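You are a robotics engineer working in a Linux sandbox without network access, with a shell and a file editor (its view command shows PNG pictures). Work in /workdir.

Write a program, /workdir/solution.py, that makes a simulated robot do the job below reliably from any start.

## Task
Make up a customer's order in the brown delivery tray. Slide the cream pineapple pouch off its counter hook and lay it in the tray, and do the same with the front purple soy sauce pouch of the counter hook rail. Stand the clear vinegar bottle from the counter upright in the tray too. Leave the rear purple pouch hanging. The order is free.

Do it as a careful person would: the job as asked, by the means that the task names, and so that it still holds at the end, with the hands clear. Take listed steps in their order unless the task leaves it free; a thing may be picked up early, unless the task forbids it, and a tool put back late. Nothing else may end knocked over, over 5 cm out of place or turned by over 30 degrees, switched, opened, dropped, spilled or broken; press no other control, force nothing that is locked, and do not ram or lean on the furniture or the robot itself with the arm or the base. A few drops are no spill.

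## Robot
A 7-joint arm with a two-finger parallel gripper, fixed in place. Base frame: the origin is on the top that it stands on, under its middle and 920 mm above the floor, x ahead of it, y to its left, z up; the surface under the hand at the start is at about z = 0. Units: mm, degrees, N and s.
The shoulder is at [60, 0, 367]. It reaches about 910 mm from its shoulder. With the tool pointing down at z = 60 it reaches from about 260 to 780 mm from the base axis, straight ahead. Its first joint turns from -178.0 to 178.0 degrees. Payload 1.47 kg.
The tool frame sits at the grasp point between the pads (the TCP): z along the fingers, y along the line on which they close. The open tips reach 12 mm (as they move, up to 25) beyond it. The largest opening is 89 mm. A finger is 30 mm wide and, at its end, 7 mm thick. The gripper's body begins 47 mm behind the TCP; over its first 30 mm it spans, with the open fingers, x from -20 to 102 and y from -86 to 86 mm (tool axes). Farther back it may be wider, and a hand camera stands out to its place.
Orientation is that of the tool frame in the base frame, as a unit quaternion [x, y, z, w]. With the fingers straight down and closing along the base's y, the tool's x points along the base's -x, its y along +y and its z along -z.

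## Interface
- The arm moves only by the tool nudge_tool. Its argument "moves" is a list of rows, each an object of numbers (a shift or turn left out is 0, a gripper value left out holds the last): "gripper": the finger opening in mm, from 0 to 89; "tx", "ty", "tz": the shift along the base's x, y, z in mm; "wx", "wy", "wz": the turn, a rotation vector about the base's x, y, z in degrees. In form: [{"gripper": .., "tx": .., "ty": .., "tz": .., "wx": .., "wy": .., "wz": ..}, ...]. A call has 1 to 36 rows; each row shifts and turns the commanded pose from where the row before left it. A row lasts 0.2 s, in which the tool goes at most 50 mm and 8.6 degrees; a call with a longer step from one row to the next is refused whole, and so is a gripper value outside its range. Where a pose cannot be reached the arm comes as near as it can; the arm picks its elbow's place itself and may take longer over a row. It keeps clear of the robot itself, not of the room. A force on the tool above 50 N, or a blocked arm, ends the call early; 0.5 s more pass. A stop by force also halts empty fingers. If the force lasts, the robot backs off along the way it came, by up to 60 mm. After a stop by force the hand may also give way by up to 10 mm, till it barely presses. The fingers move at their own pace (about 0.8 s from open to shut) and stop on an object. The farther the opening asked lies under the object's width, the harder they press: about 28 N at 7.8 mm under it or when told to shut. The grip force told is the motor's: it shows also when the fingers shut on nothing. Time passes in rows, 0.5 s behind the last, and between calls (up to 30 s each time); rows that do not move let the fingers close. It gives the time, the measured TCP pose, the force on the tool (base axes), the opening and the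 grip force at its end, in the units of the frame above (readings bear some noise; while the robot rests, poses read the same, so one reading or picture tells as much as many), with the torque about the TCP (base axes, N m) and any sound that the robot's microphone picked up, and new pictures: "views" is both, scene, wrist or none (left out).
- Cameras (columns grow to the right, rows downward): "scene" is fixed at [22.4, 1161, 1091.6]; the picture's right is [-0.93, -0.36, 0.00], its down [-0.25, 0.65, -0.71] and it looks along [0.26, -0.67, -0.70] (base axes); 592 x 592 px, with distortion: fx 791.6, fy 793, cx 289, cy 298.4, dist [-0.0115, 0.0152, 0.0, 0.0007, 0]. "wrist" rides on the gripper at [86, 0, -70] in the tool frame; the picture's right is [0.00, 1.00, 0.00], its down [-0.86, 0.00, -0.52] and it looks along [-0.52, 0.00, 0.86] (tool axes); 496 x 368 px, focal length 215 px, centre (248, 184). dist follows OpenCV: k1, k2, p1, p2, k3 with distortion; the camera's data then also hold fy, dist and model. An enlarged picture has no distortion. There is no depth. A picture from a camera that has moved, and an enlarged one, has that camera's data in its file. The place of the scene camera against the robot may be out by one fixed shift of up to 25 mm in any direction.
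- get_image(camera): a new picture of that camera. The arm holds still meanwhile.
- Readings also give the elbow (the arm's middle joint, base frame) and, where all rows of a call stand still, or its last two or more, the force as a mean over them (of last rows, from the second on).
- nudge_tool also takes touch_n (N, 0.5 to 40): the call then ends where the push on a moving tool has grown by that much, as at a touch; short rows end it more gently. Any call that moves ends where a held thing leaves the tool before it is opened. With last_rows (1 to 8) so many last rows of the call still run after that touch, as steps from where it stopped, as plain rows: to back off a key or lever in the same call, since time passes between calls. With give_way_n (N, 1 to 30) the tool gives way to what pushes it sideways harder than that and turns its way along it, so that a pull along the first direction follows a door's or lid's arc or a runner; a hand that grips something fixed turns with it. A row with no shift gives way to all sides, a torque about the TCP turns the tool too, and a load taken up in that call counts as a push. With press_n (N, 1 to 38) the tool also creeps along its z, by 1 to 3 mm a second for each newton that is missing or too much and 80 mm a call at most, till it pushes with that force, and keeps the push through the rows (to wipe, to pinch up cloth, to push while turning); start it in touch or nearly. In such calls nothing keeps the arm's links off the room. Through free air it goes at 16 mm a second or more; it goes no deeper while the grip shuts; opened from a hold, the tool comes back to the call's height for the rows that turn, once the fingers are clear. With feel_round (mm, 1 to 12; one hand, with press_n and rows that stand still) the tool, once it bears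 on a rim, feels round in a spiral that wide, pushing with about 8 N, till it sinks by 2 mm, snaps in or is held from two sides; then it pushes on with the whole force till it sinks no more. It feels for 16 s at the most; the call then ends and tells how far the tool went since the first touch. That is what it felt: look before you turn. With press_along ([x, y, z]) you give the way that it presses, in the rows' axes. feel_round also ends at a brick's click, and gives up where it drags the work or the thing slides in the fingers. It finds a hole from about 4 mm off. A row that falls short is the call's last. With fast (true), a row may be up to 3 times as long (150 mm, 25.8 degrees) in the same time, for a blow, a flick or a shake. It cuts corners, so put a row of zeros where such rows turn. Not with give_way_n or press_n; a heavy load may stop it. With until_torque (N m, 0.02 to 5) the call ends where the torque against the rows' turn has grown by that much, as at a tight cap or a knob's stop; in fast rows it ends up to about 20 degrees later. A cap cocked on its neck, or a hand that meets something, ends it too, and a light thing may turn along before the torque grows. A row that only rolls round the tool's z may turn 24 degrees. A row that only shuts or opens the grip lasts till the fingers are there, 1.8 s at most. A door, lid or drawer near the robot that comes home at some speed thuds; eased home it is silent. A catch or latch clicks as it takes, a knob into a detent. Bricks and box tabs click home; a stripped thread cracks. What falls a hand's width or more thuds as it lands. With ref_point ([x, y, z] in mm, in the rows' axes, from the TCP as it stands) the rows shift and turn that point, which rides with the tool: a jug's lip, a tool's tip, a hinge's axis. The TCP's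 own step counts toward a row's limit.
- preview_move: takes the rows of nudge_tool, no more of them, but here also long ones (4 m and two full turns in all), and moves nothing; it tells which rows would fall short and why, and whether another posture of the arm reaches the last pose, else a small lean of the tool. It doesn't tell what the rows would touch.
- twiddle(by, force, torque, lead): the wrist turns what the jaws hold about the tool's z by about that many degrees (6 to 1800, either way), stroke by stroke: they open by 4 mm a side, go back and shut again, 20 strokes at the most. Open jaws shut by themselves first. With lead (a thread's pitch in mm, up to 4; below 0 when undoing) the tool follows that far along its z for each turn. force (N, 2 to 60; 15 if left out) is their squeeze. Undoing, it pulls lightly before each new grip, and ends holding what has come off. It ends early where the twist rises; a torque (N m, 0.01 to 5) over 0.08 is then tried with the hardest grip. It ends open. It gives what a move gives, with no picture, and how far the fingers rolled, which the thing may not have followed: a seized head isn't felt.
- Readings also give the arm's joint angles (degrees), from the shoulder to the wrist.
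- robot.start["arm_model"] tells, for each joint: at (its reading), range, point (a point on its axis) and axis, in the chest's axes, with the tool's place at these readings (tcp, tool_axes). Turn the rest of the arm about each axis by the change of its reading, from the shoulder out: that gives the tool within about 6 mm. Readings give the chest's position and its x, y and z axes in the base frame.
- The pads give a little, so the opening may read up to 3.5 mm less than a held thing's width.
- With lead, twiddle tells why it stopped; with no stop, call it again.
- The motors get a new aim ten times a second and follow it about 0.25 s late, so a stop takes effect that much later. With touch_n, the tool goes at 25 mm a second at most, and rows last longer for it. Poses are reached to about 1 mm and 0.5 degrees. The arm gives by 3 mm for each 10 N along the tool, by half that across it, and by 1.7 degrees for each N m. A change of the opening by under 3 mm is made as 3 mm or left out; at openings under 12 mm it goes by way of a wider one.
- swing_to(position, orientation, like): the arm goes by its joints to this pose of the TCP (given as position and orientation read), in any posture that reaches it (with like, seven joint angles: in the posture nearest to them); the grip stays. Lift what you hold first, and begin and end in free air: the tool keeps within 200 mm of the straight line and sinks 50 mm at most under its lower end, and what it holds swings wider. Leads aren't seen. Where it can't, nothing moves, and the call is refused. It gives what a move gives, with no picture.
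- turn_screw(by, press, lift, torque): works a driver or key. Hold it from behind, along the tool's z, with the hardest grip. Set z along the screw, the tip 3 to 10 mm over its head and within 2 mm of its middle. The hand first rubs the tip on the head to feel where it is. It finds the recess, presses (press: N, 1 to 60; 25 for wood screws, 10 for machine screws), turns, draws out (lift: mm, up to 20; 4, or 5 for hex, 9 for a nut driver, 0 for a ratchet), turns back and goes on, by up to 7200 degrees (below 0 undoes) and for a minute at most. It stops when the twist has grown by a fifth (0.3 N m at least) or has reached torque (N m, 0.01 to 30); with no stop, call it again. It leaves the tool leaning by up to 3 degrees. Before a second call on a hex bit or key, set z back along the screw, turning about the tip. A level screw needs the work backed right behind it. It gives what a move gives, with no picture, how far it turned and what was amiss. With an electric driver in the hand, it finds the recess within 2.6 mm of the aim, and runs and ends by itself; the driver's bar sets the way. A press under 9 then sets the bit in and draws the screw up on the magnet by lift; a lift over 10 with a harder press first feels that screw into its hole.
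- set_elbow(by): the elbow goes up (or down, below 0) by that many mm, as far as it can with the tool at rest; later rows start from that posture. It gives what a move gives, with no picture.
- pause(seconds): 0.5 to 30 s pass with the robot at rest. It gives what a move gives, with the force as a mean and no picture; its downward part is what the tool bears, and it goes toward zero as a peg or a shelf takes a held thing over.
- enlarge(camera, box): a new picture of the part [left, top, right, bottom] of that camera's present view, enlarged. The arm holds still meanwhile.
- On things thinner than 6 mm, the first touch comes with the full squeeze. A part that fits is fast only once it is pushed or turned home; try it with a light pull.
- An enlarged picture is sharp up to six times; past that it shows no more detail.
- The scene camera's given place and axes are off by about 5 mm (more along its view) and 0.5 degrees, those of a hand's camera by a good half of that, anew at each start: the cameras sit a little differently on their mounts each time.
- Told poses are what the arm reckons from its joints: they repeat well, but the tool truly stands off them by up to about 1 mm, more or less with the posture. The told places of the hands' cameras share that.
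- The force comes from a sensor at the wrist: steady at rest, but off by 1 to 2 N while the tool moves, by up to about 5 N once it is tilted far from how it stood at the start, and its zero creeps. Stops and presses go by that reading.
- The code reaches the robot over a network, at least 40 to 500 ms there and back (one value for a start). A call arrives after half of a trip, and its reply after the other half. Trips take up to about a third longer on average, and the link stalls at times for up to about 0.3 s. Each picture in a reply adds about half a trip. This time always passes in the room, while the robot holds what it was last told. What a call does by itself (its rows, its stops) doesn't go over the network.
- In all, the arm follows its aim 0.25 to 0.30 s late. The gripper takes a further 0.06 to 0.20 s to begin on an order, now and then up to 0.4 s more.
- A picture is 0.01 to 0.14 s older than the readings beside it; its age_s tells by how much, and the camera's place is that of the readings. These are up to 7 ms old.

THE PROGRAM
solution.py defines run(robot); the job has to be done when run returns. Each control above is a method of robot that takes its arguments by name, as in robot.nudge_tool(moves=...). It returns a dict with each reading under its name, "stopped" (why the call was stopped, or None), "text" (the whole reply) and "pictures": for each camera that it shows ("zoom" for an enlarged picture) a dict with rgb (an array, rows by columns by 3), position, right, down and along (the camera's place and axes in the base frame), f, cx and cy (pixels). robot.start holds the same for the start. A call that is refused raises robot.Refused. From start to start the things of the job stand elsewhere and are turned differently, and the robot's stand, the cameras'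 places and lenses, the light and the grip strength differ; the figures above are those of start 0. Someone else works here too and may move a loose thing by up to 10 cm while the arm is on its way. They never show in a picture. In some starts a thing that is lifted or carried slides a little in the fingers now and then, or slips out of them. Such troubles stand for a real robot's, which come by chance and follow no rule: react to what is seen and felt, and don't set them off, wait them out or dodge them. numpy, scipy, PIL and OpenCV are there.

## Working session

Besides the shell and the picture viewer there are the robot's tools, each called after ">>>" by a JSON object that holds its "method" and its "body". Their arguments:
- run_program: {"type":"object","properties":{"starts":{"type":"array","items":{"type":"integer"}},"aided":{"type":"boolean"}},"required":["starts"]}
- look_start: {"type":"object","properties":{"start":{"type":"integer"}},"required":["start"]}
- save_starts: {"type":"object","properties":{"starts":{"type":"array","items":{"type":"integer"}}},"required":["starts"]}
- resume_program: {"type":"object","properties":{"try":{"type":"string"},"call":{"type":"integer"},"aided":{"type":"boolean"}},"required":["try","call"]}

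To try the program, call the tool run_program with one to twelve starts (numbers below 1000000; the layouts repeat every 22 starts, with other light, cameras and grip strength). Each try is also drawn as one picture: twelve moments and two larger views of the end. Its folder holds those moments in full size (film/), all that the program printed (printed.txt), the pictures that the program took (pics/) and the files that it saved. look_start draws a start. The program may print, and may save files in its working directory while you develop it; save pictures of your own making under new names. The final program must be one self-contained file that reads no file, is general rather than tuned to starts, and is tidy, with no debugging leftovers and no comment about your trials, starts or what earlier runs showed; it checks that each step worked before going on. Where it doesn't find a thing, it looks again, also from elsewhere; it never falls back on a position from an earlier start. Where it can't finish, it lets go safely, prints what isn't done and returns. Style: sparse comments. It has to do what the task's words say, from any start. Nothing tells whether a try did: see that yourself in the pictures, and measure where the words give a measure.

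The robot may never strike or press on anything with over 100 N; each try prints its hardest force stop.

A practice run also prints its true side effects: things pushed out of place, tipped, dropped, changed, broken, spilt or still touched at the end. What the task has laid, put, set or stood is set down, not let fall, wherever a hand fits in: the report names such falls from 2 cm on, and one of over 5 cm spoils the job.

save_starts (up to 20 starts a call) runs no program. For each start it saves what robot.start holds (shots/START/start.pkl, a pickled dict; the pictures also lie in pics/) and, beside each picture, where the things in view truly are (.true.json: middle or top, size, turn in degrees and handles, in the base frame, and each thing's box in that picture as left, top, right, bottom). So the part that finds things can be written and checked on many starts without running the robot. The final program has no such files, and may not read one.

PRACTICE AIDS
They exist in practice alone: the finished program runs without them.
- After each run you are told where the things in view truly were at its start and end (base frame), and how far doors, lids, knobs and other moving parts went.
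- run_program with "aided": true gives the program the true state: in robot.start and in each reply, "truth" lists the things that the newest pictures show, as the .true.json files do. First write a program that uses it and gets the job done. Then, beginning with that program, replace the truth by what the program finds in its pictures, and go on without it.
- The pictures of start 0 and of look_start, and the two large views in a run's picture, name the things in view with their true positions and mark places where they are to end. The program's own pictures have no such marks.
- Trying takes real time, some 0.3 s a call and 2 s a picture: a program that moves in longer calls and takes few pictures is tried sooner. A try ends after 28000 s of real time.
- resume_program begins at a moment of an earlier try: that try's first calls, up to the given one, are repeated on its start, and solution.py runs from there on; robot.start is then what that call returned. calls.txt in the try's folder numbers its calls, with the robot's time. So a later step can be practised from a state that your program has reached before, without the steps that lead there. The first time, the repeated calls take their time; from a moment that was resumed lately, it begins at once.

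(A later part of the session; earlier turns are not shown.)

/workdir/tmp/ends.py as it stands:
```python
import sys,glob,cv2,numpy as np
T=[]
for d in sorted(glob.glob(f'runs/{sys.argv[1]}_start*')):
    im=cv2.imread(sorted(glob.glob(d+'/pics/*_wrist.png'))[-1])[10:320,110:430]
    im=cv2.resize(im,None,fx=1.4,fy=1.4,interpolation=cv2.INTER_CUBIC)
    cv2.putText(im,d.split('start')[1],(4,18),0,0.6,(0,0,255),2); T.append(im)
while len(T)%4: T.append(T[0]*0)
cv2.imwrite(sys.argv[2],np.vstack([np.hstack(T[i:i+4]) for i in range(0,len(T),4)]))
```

View /workdir/tmp/v.png

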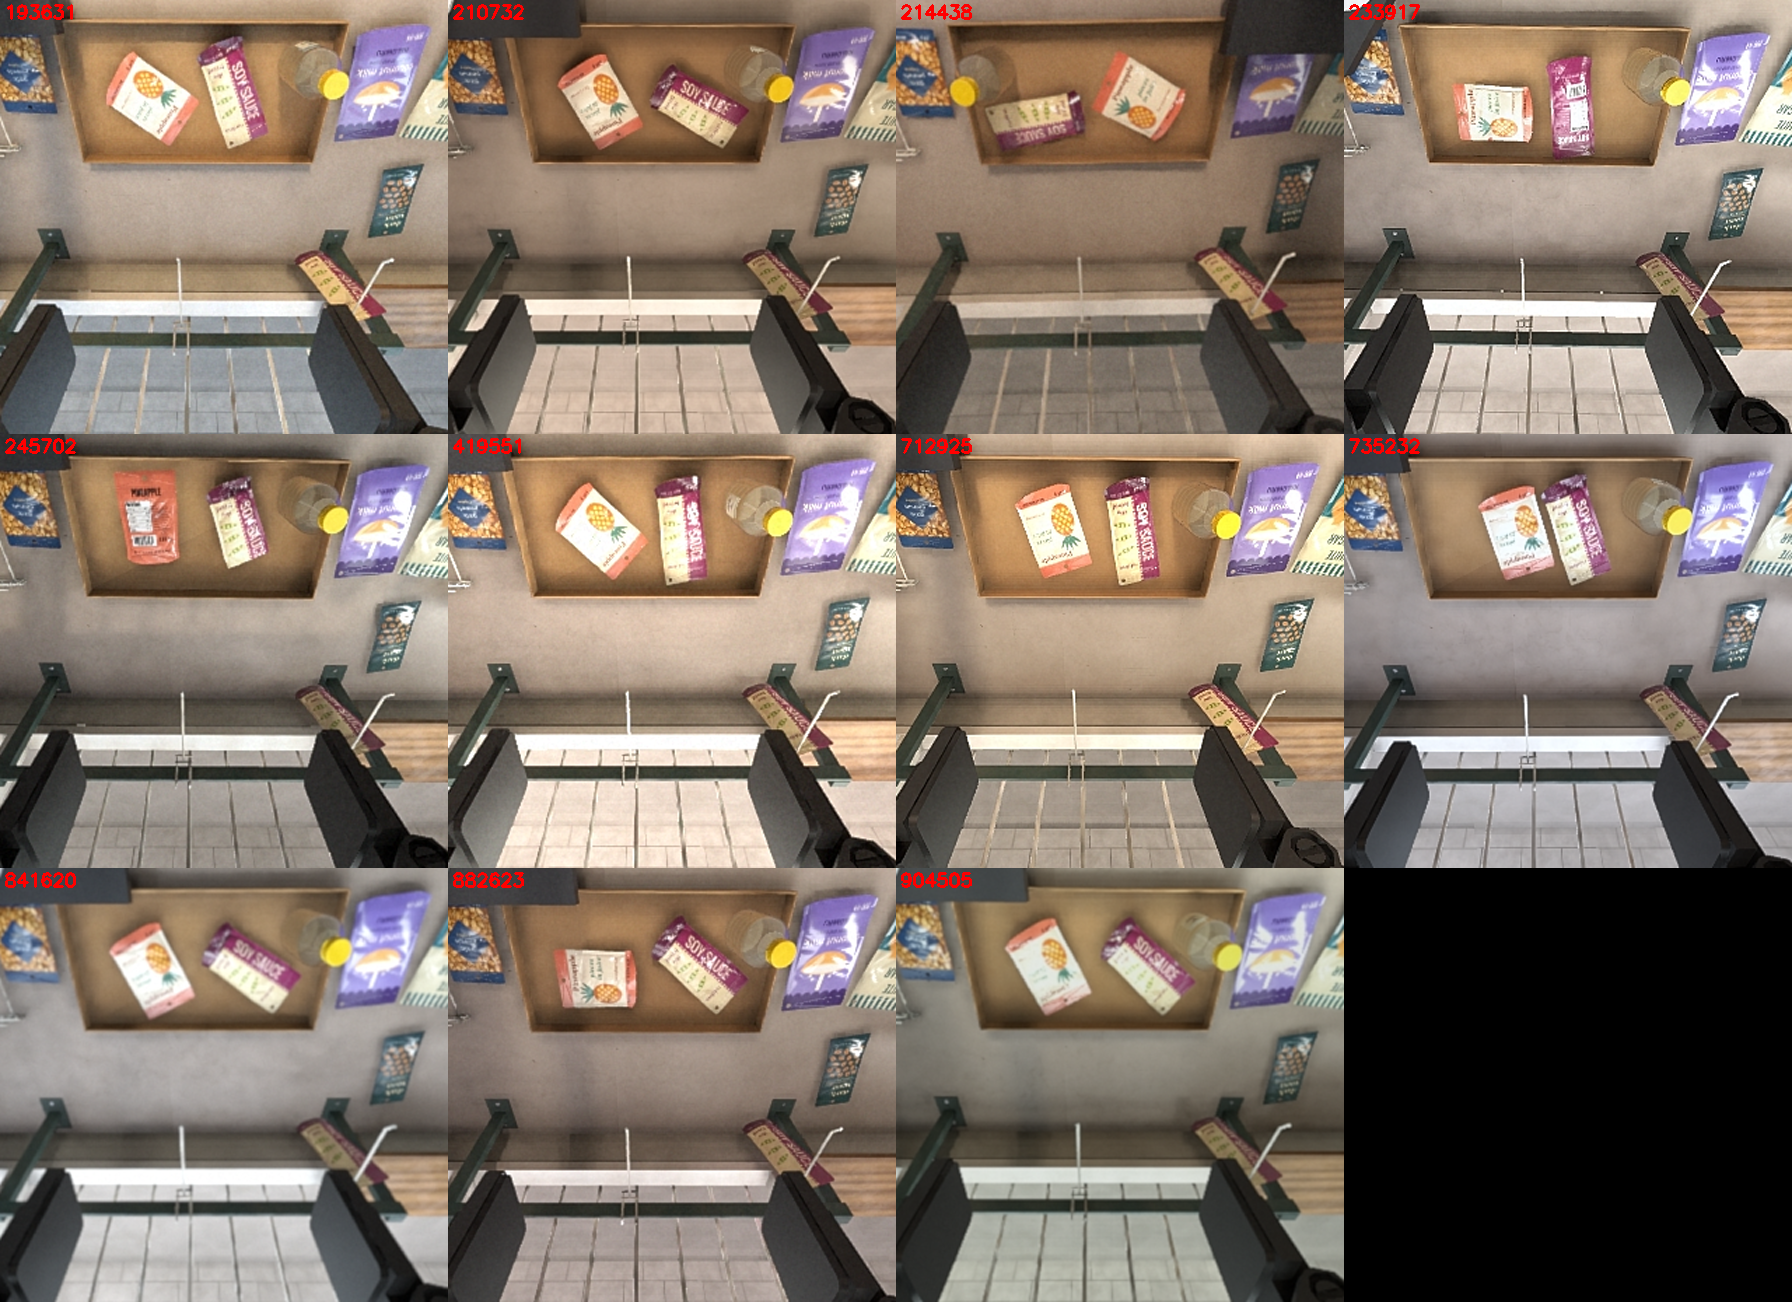

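```bash
cd /workdir && python3 tmp/ends.py 059 tmp/v.png; head -3 runs/059_start576884/calls.txt | cut -c1-200; tail -26 runs/059_start576884/calls.txt | cut -c1-160
```

```text
1 7.7 s swing_to
2 9.5 s nudge_tool
3 9.8 s get_image
82 163.1 s nudge_tool
83 164.9 s pause
84 168.1 s nudge_tool
85 172.8 s nudge_tool
86 175.8 s nudge_tool
87 177.2 s nudge_tool
88 179.9 s nudge_tool
89 183.1 s nudge_tool
90 183.4 s get_image
91 187.4 s swing_to
92 188.9 s swing_to
93 189.2 s preview_move
94 189.5 s get_image
95 195.0 s nudge_tool
96 196.3 s nudge_tool
97 197.5 s nudge_tool
98 198.9 s nudge_tool
99 200.3 s nudge_tool
100 202.1 s nudge_tool
101 203.2 s swing_to
102 205.8 s swing_to
103 208.3 s swing_to
104 210.8 s swing_to
105 212.7 s nudge_tool
106 212.9 s get_image
107 213.5 s get_image
```

View /workdir/tmp/v.png

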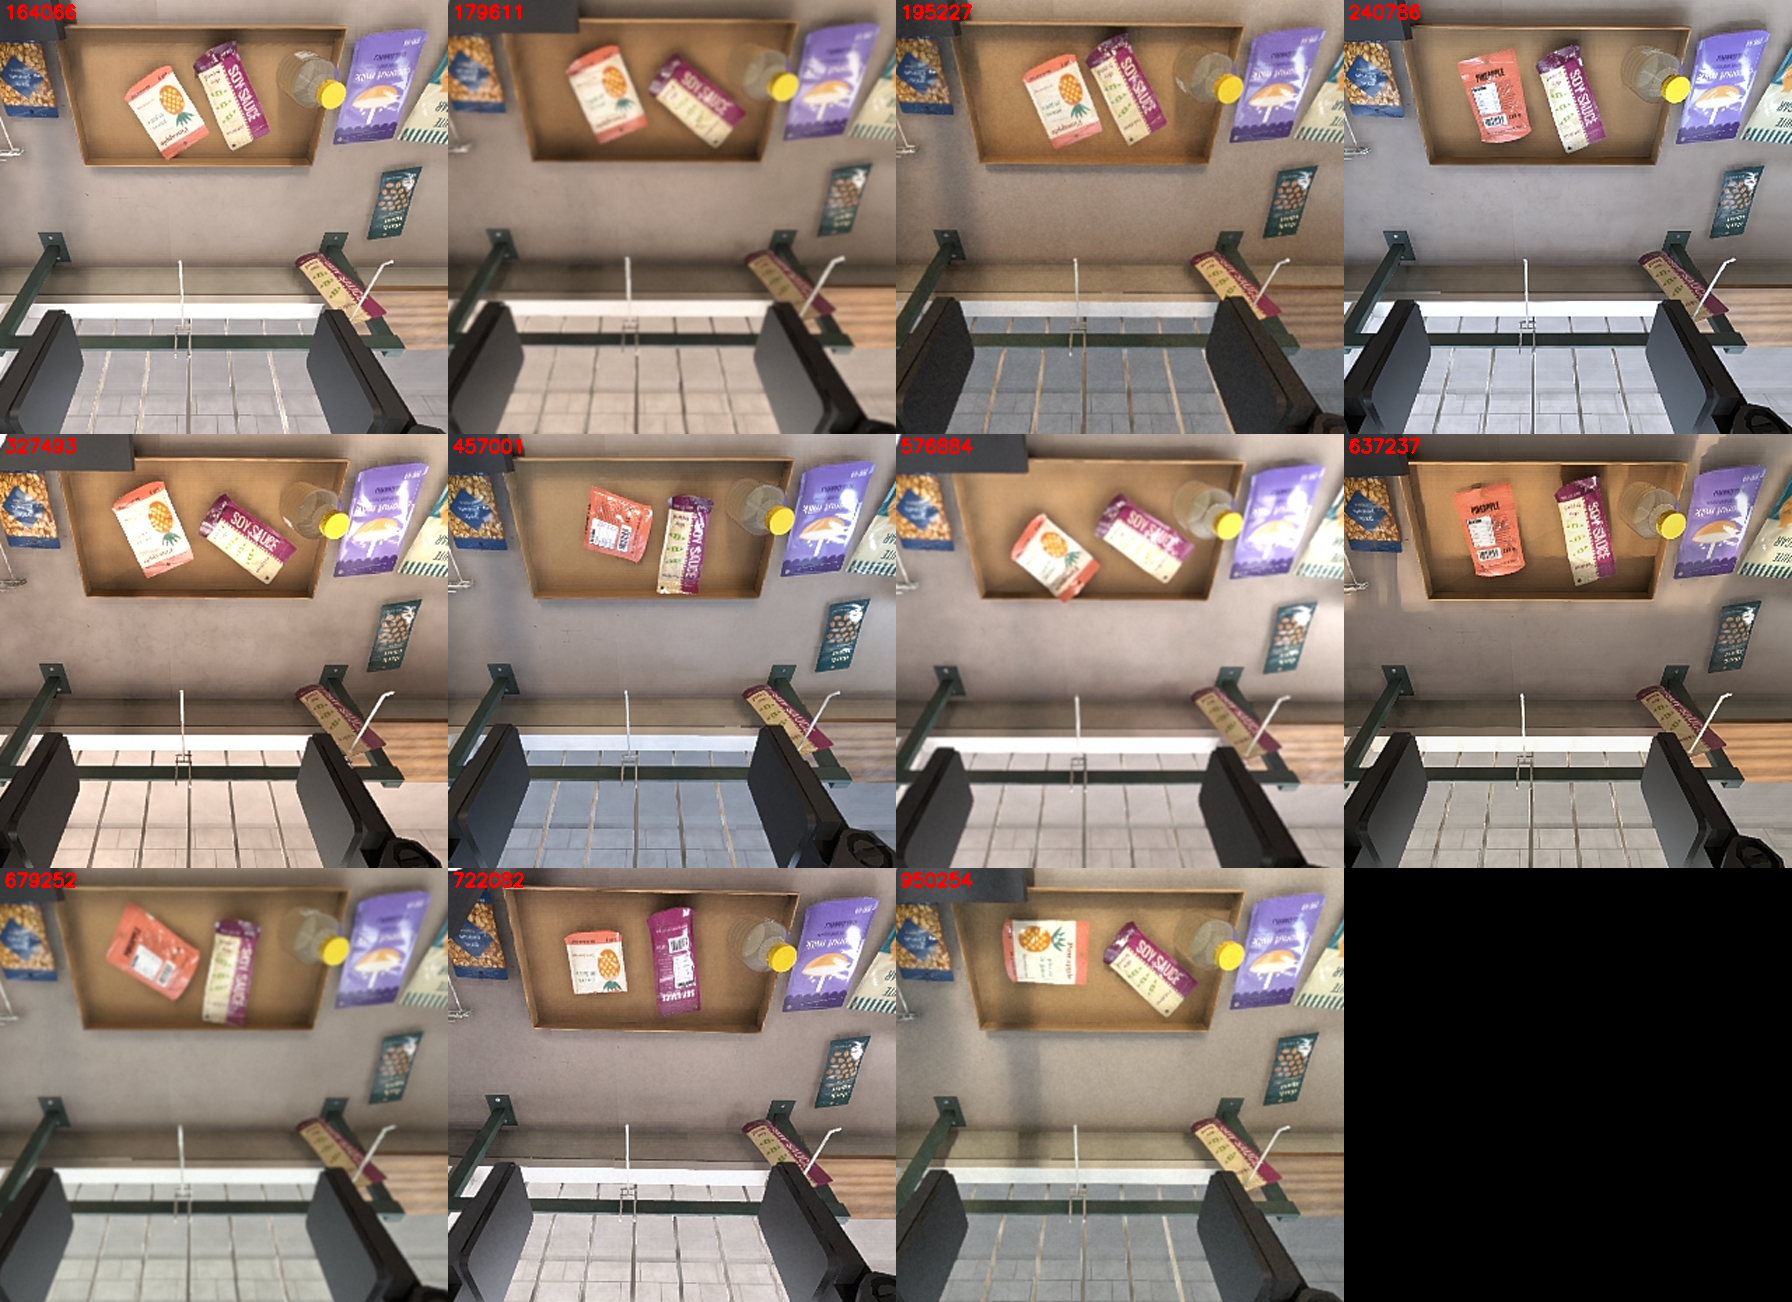

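View /workdir/runs/059_start576884/film.png

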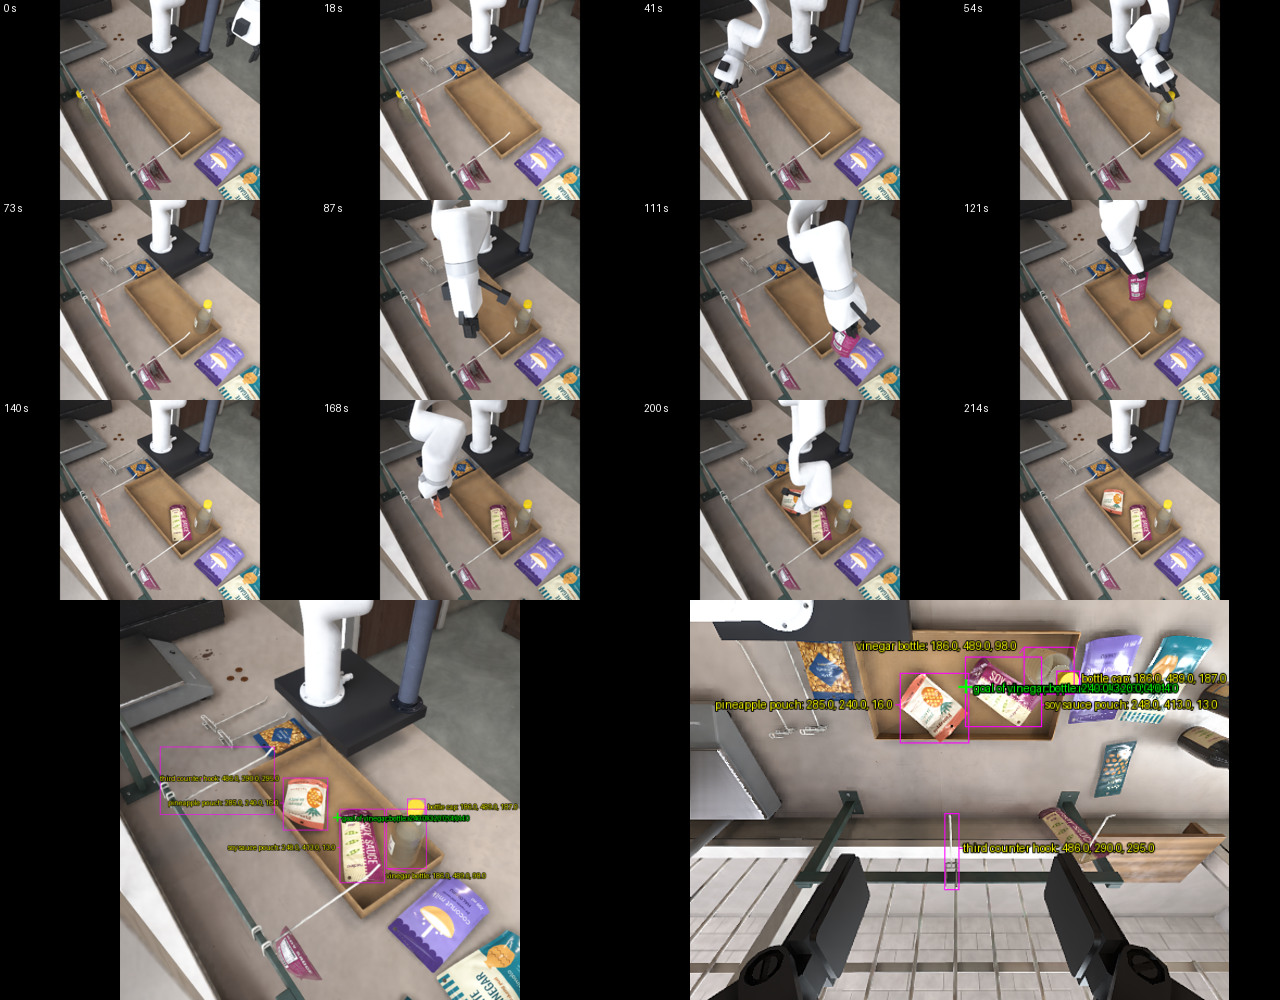

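```bash
cd /workdir && cmp solution.py runs/059_start240786/solution.py && cmp solution.py runs/058_start735232/solution.py && echo same; grep -nE "DEV|pickle|open\(|truth|imread|imwrite" solution.py; grep -n "print(" solution.py; head -10 solution.py; cat runs/05[89]_start*/printed.txt | sort | uniq -c
```

```text
same
1381:                print(f'The {ORDER[name]}: {trouble}.')
1389:        print(f"Not done: {'; '.join(faults)}." if faults else 'The order is made up.')
1397:        print(f'Stopped: {trouble}.')
"""Makes up the order: the vinegar bottle, the front soy pouch and the pineapple pouch go into the tray."""
from collections import Counter
from itertools import islice, product

import cv2
import numpy as np
from scipy import ndimage
from scipy.sparse import csgraph
from scipy.spatial.transform import Rotation

     22 The order is made up.
```

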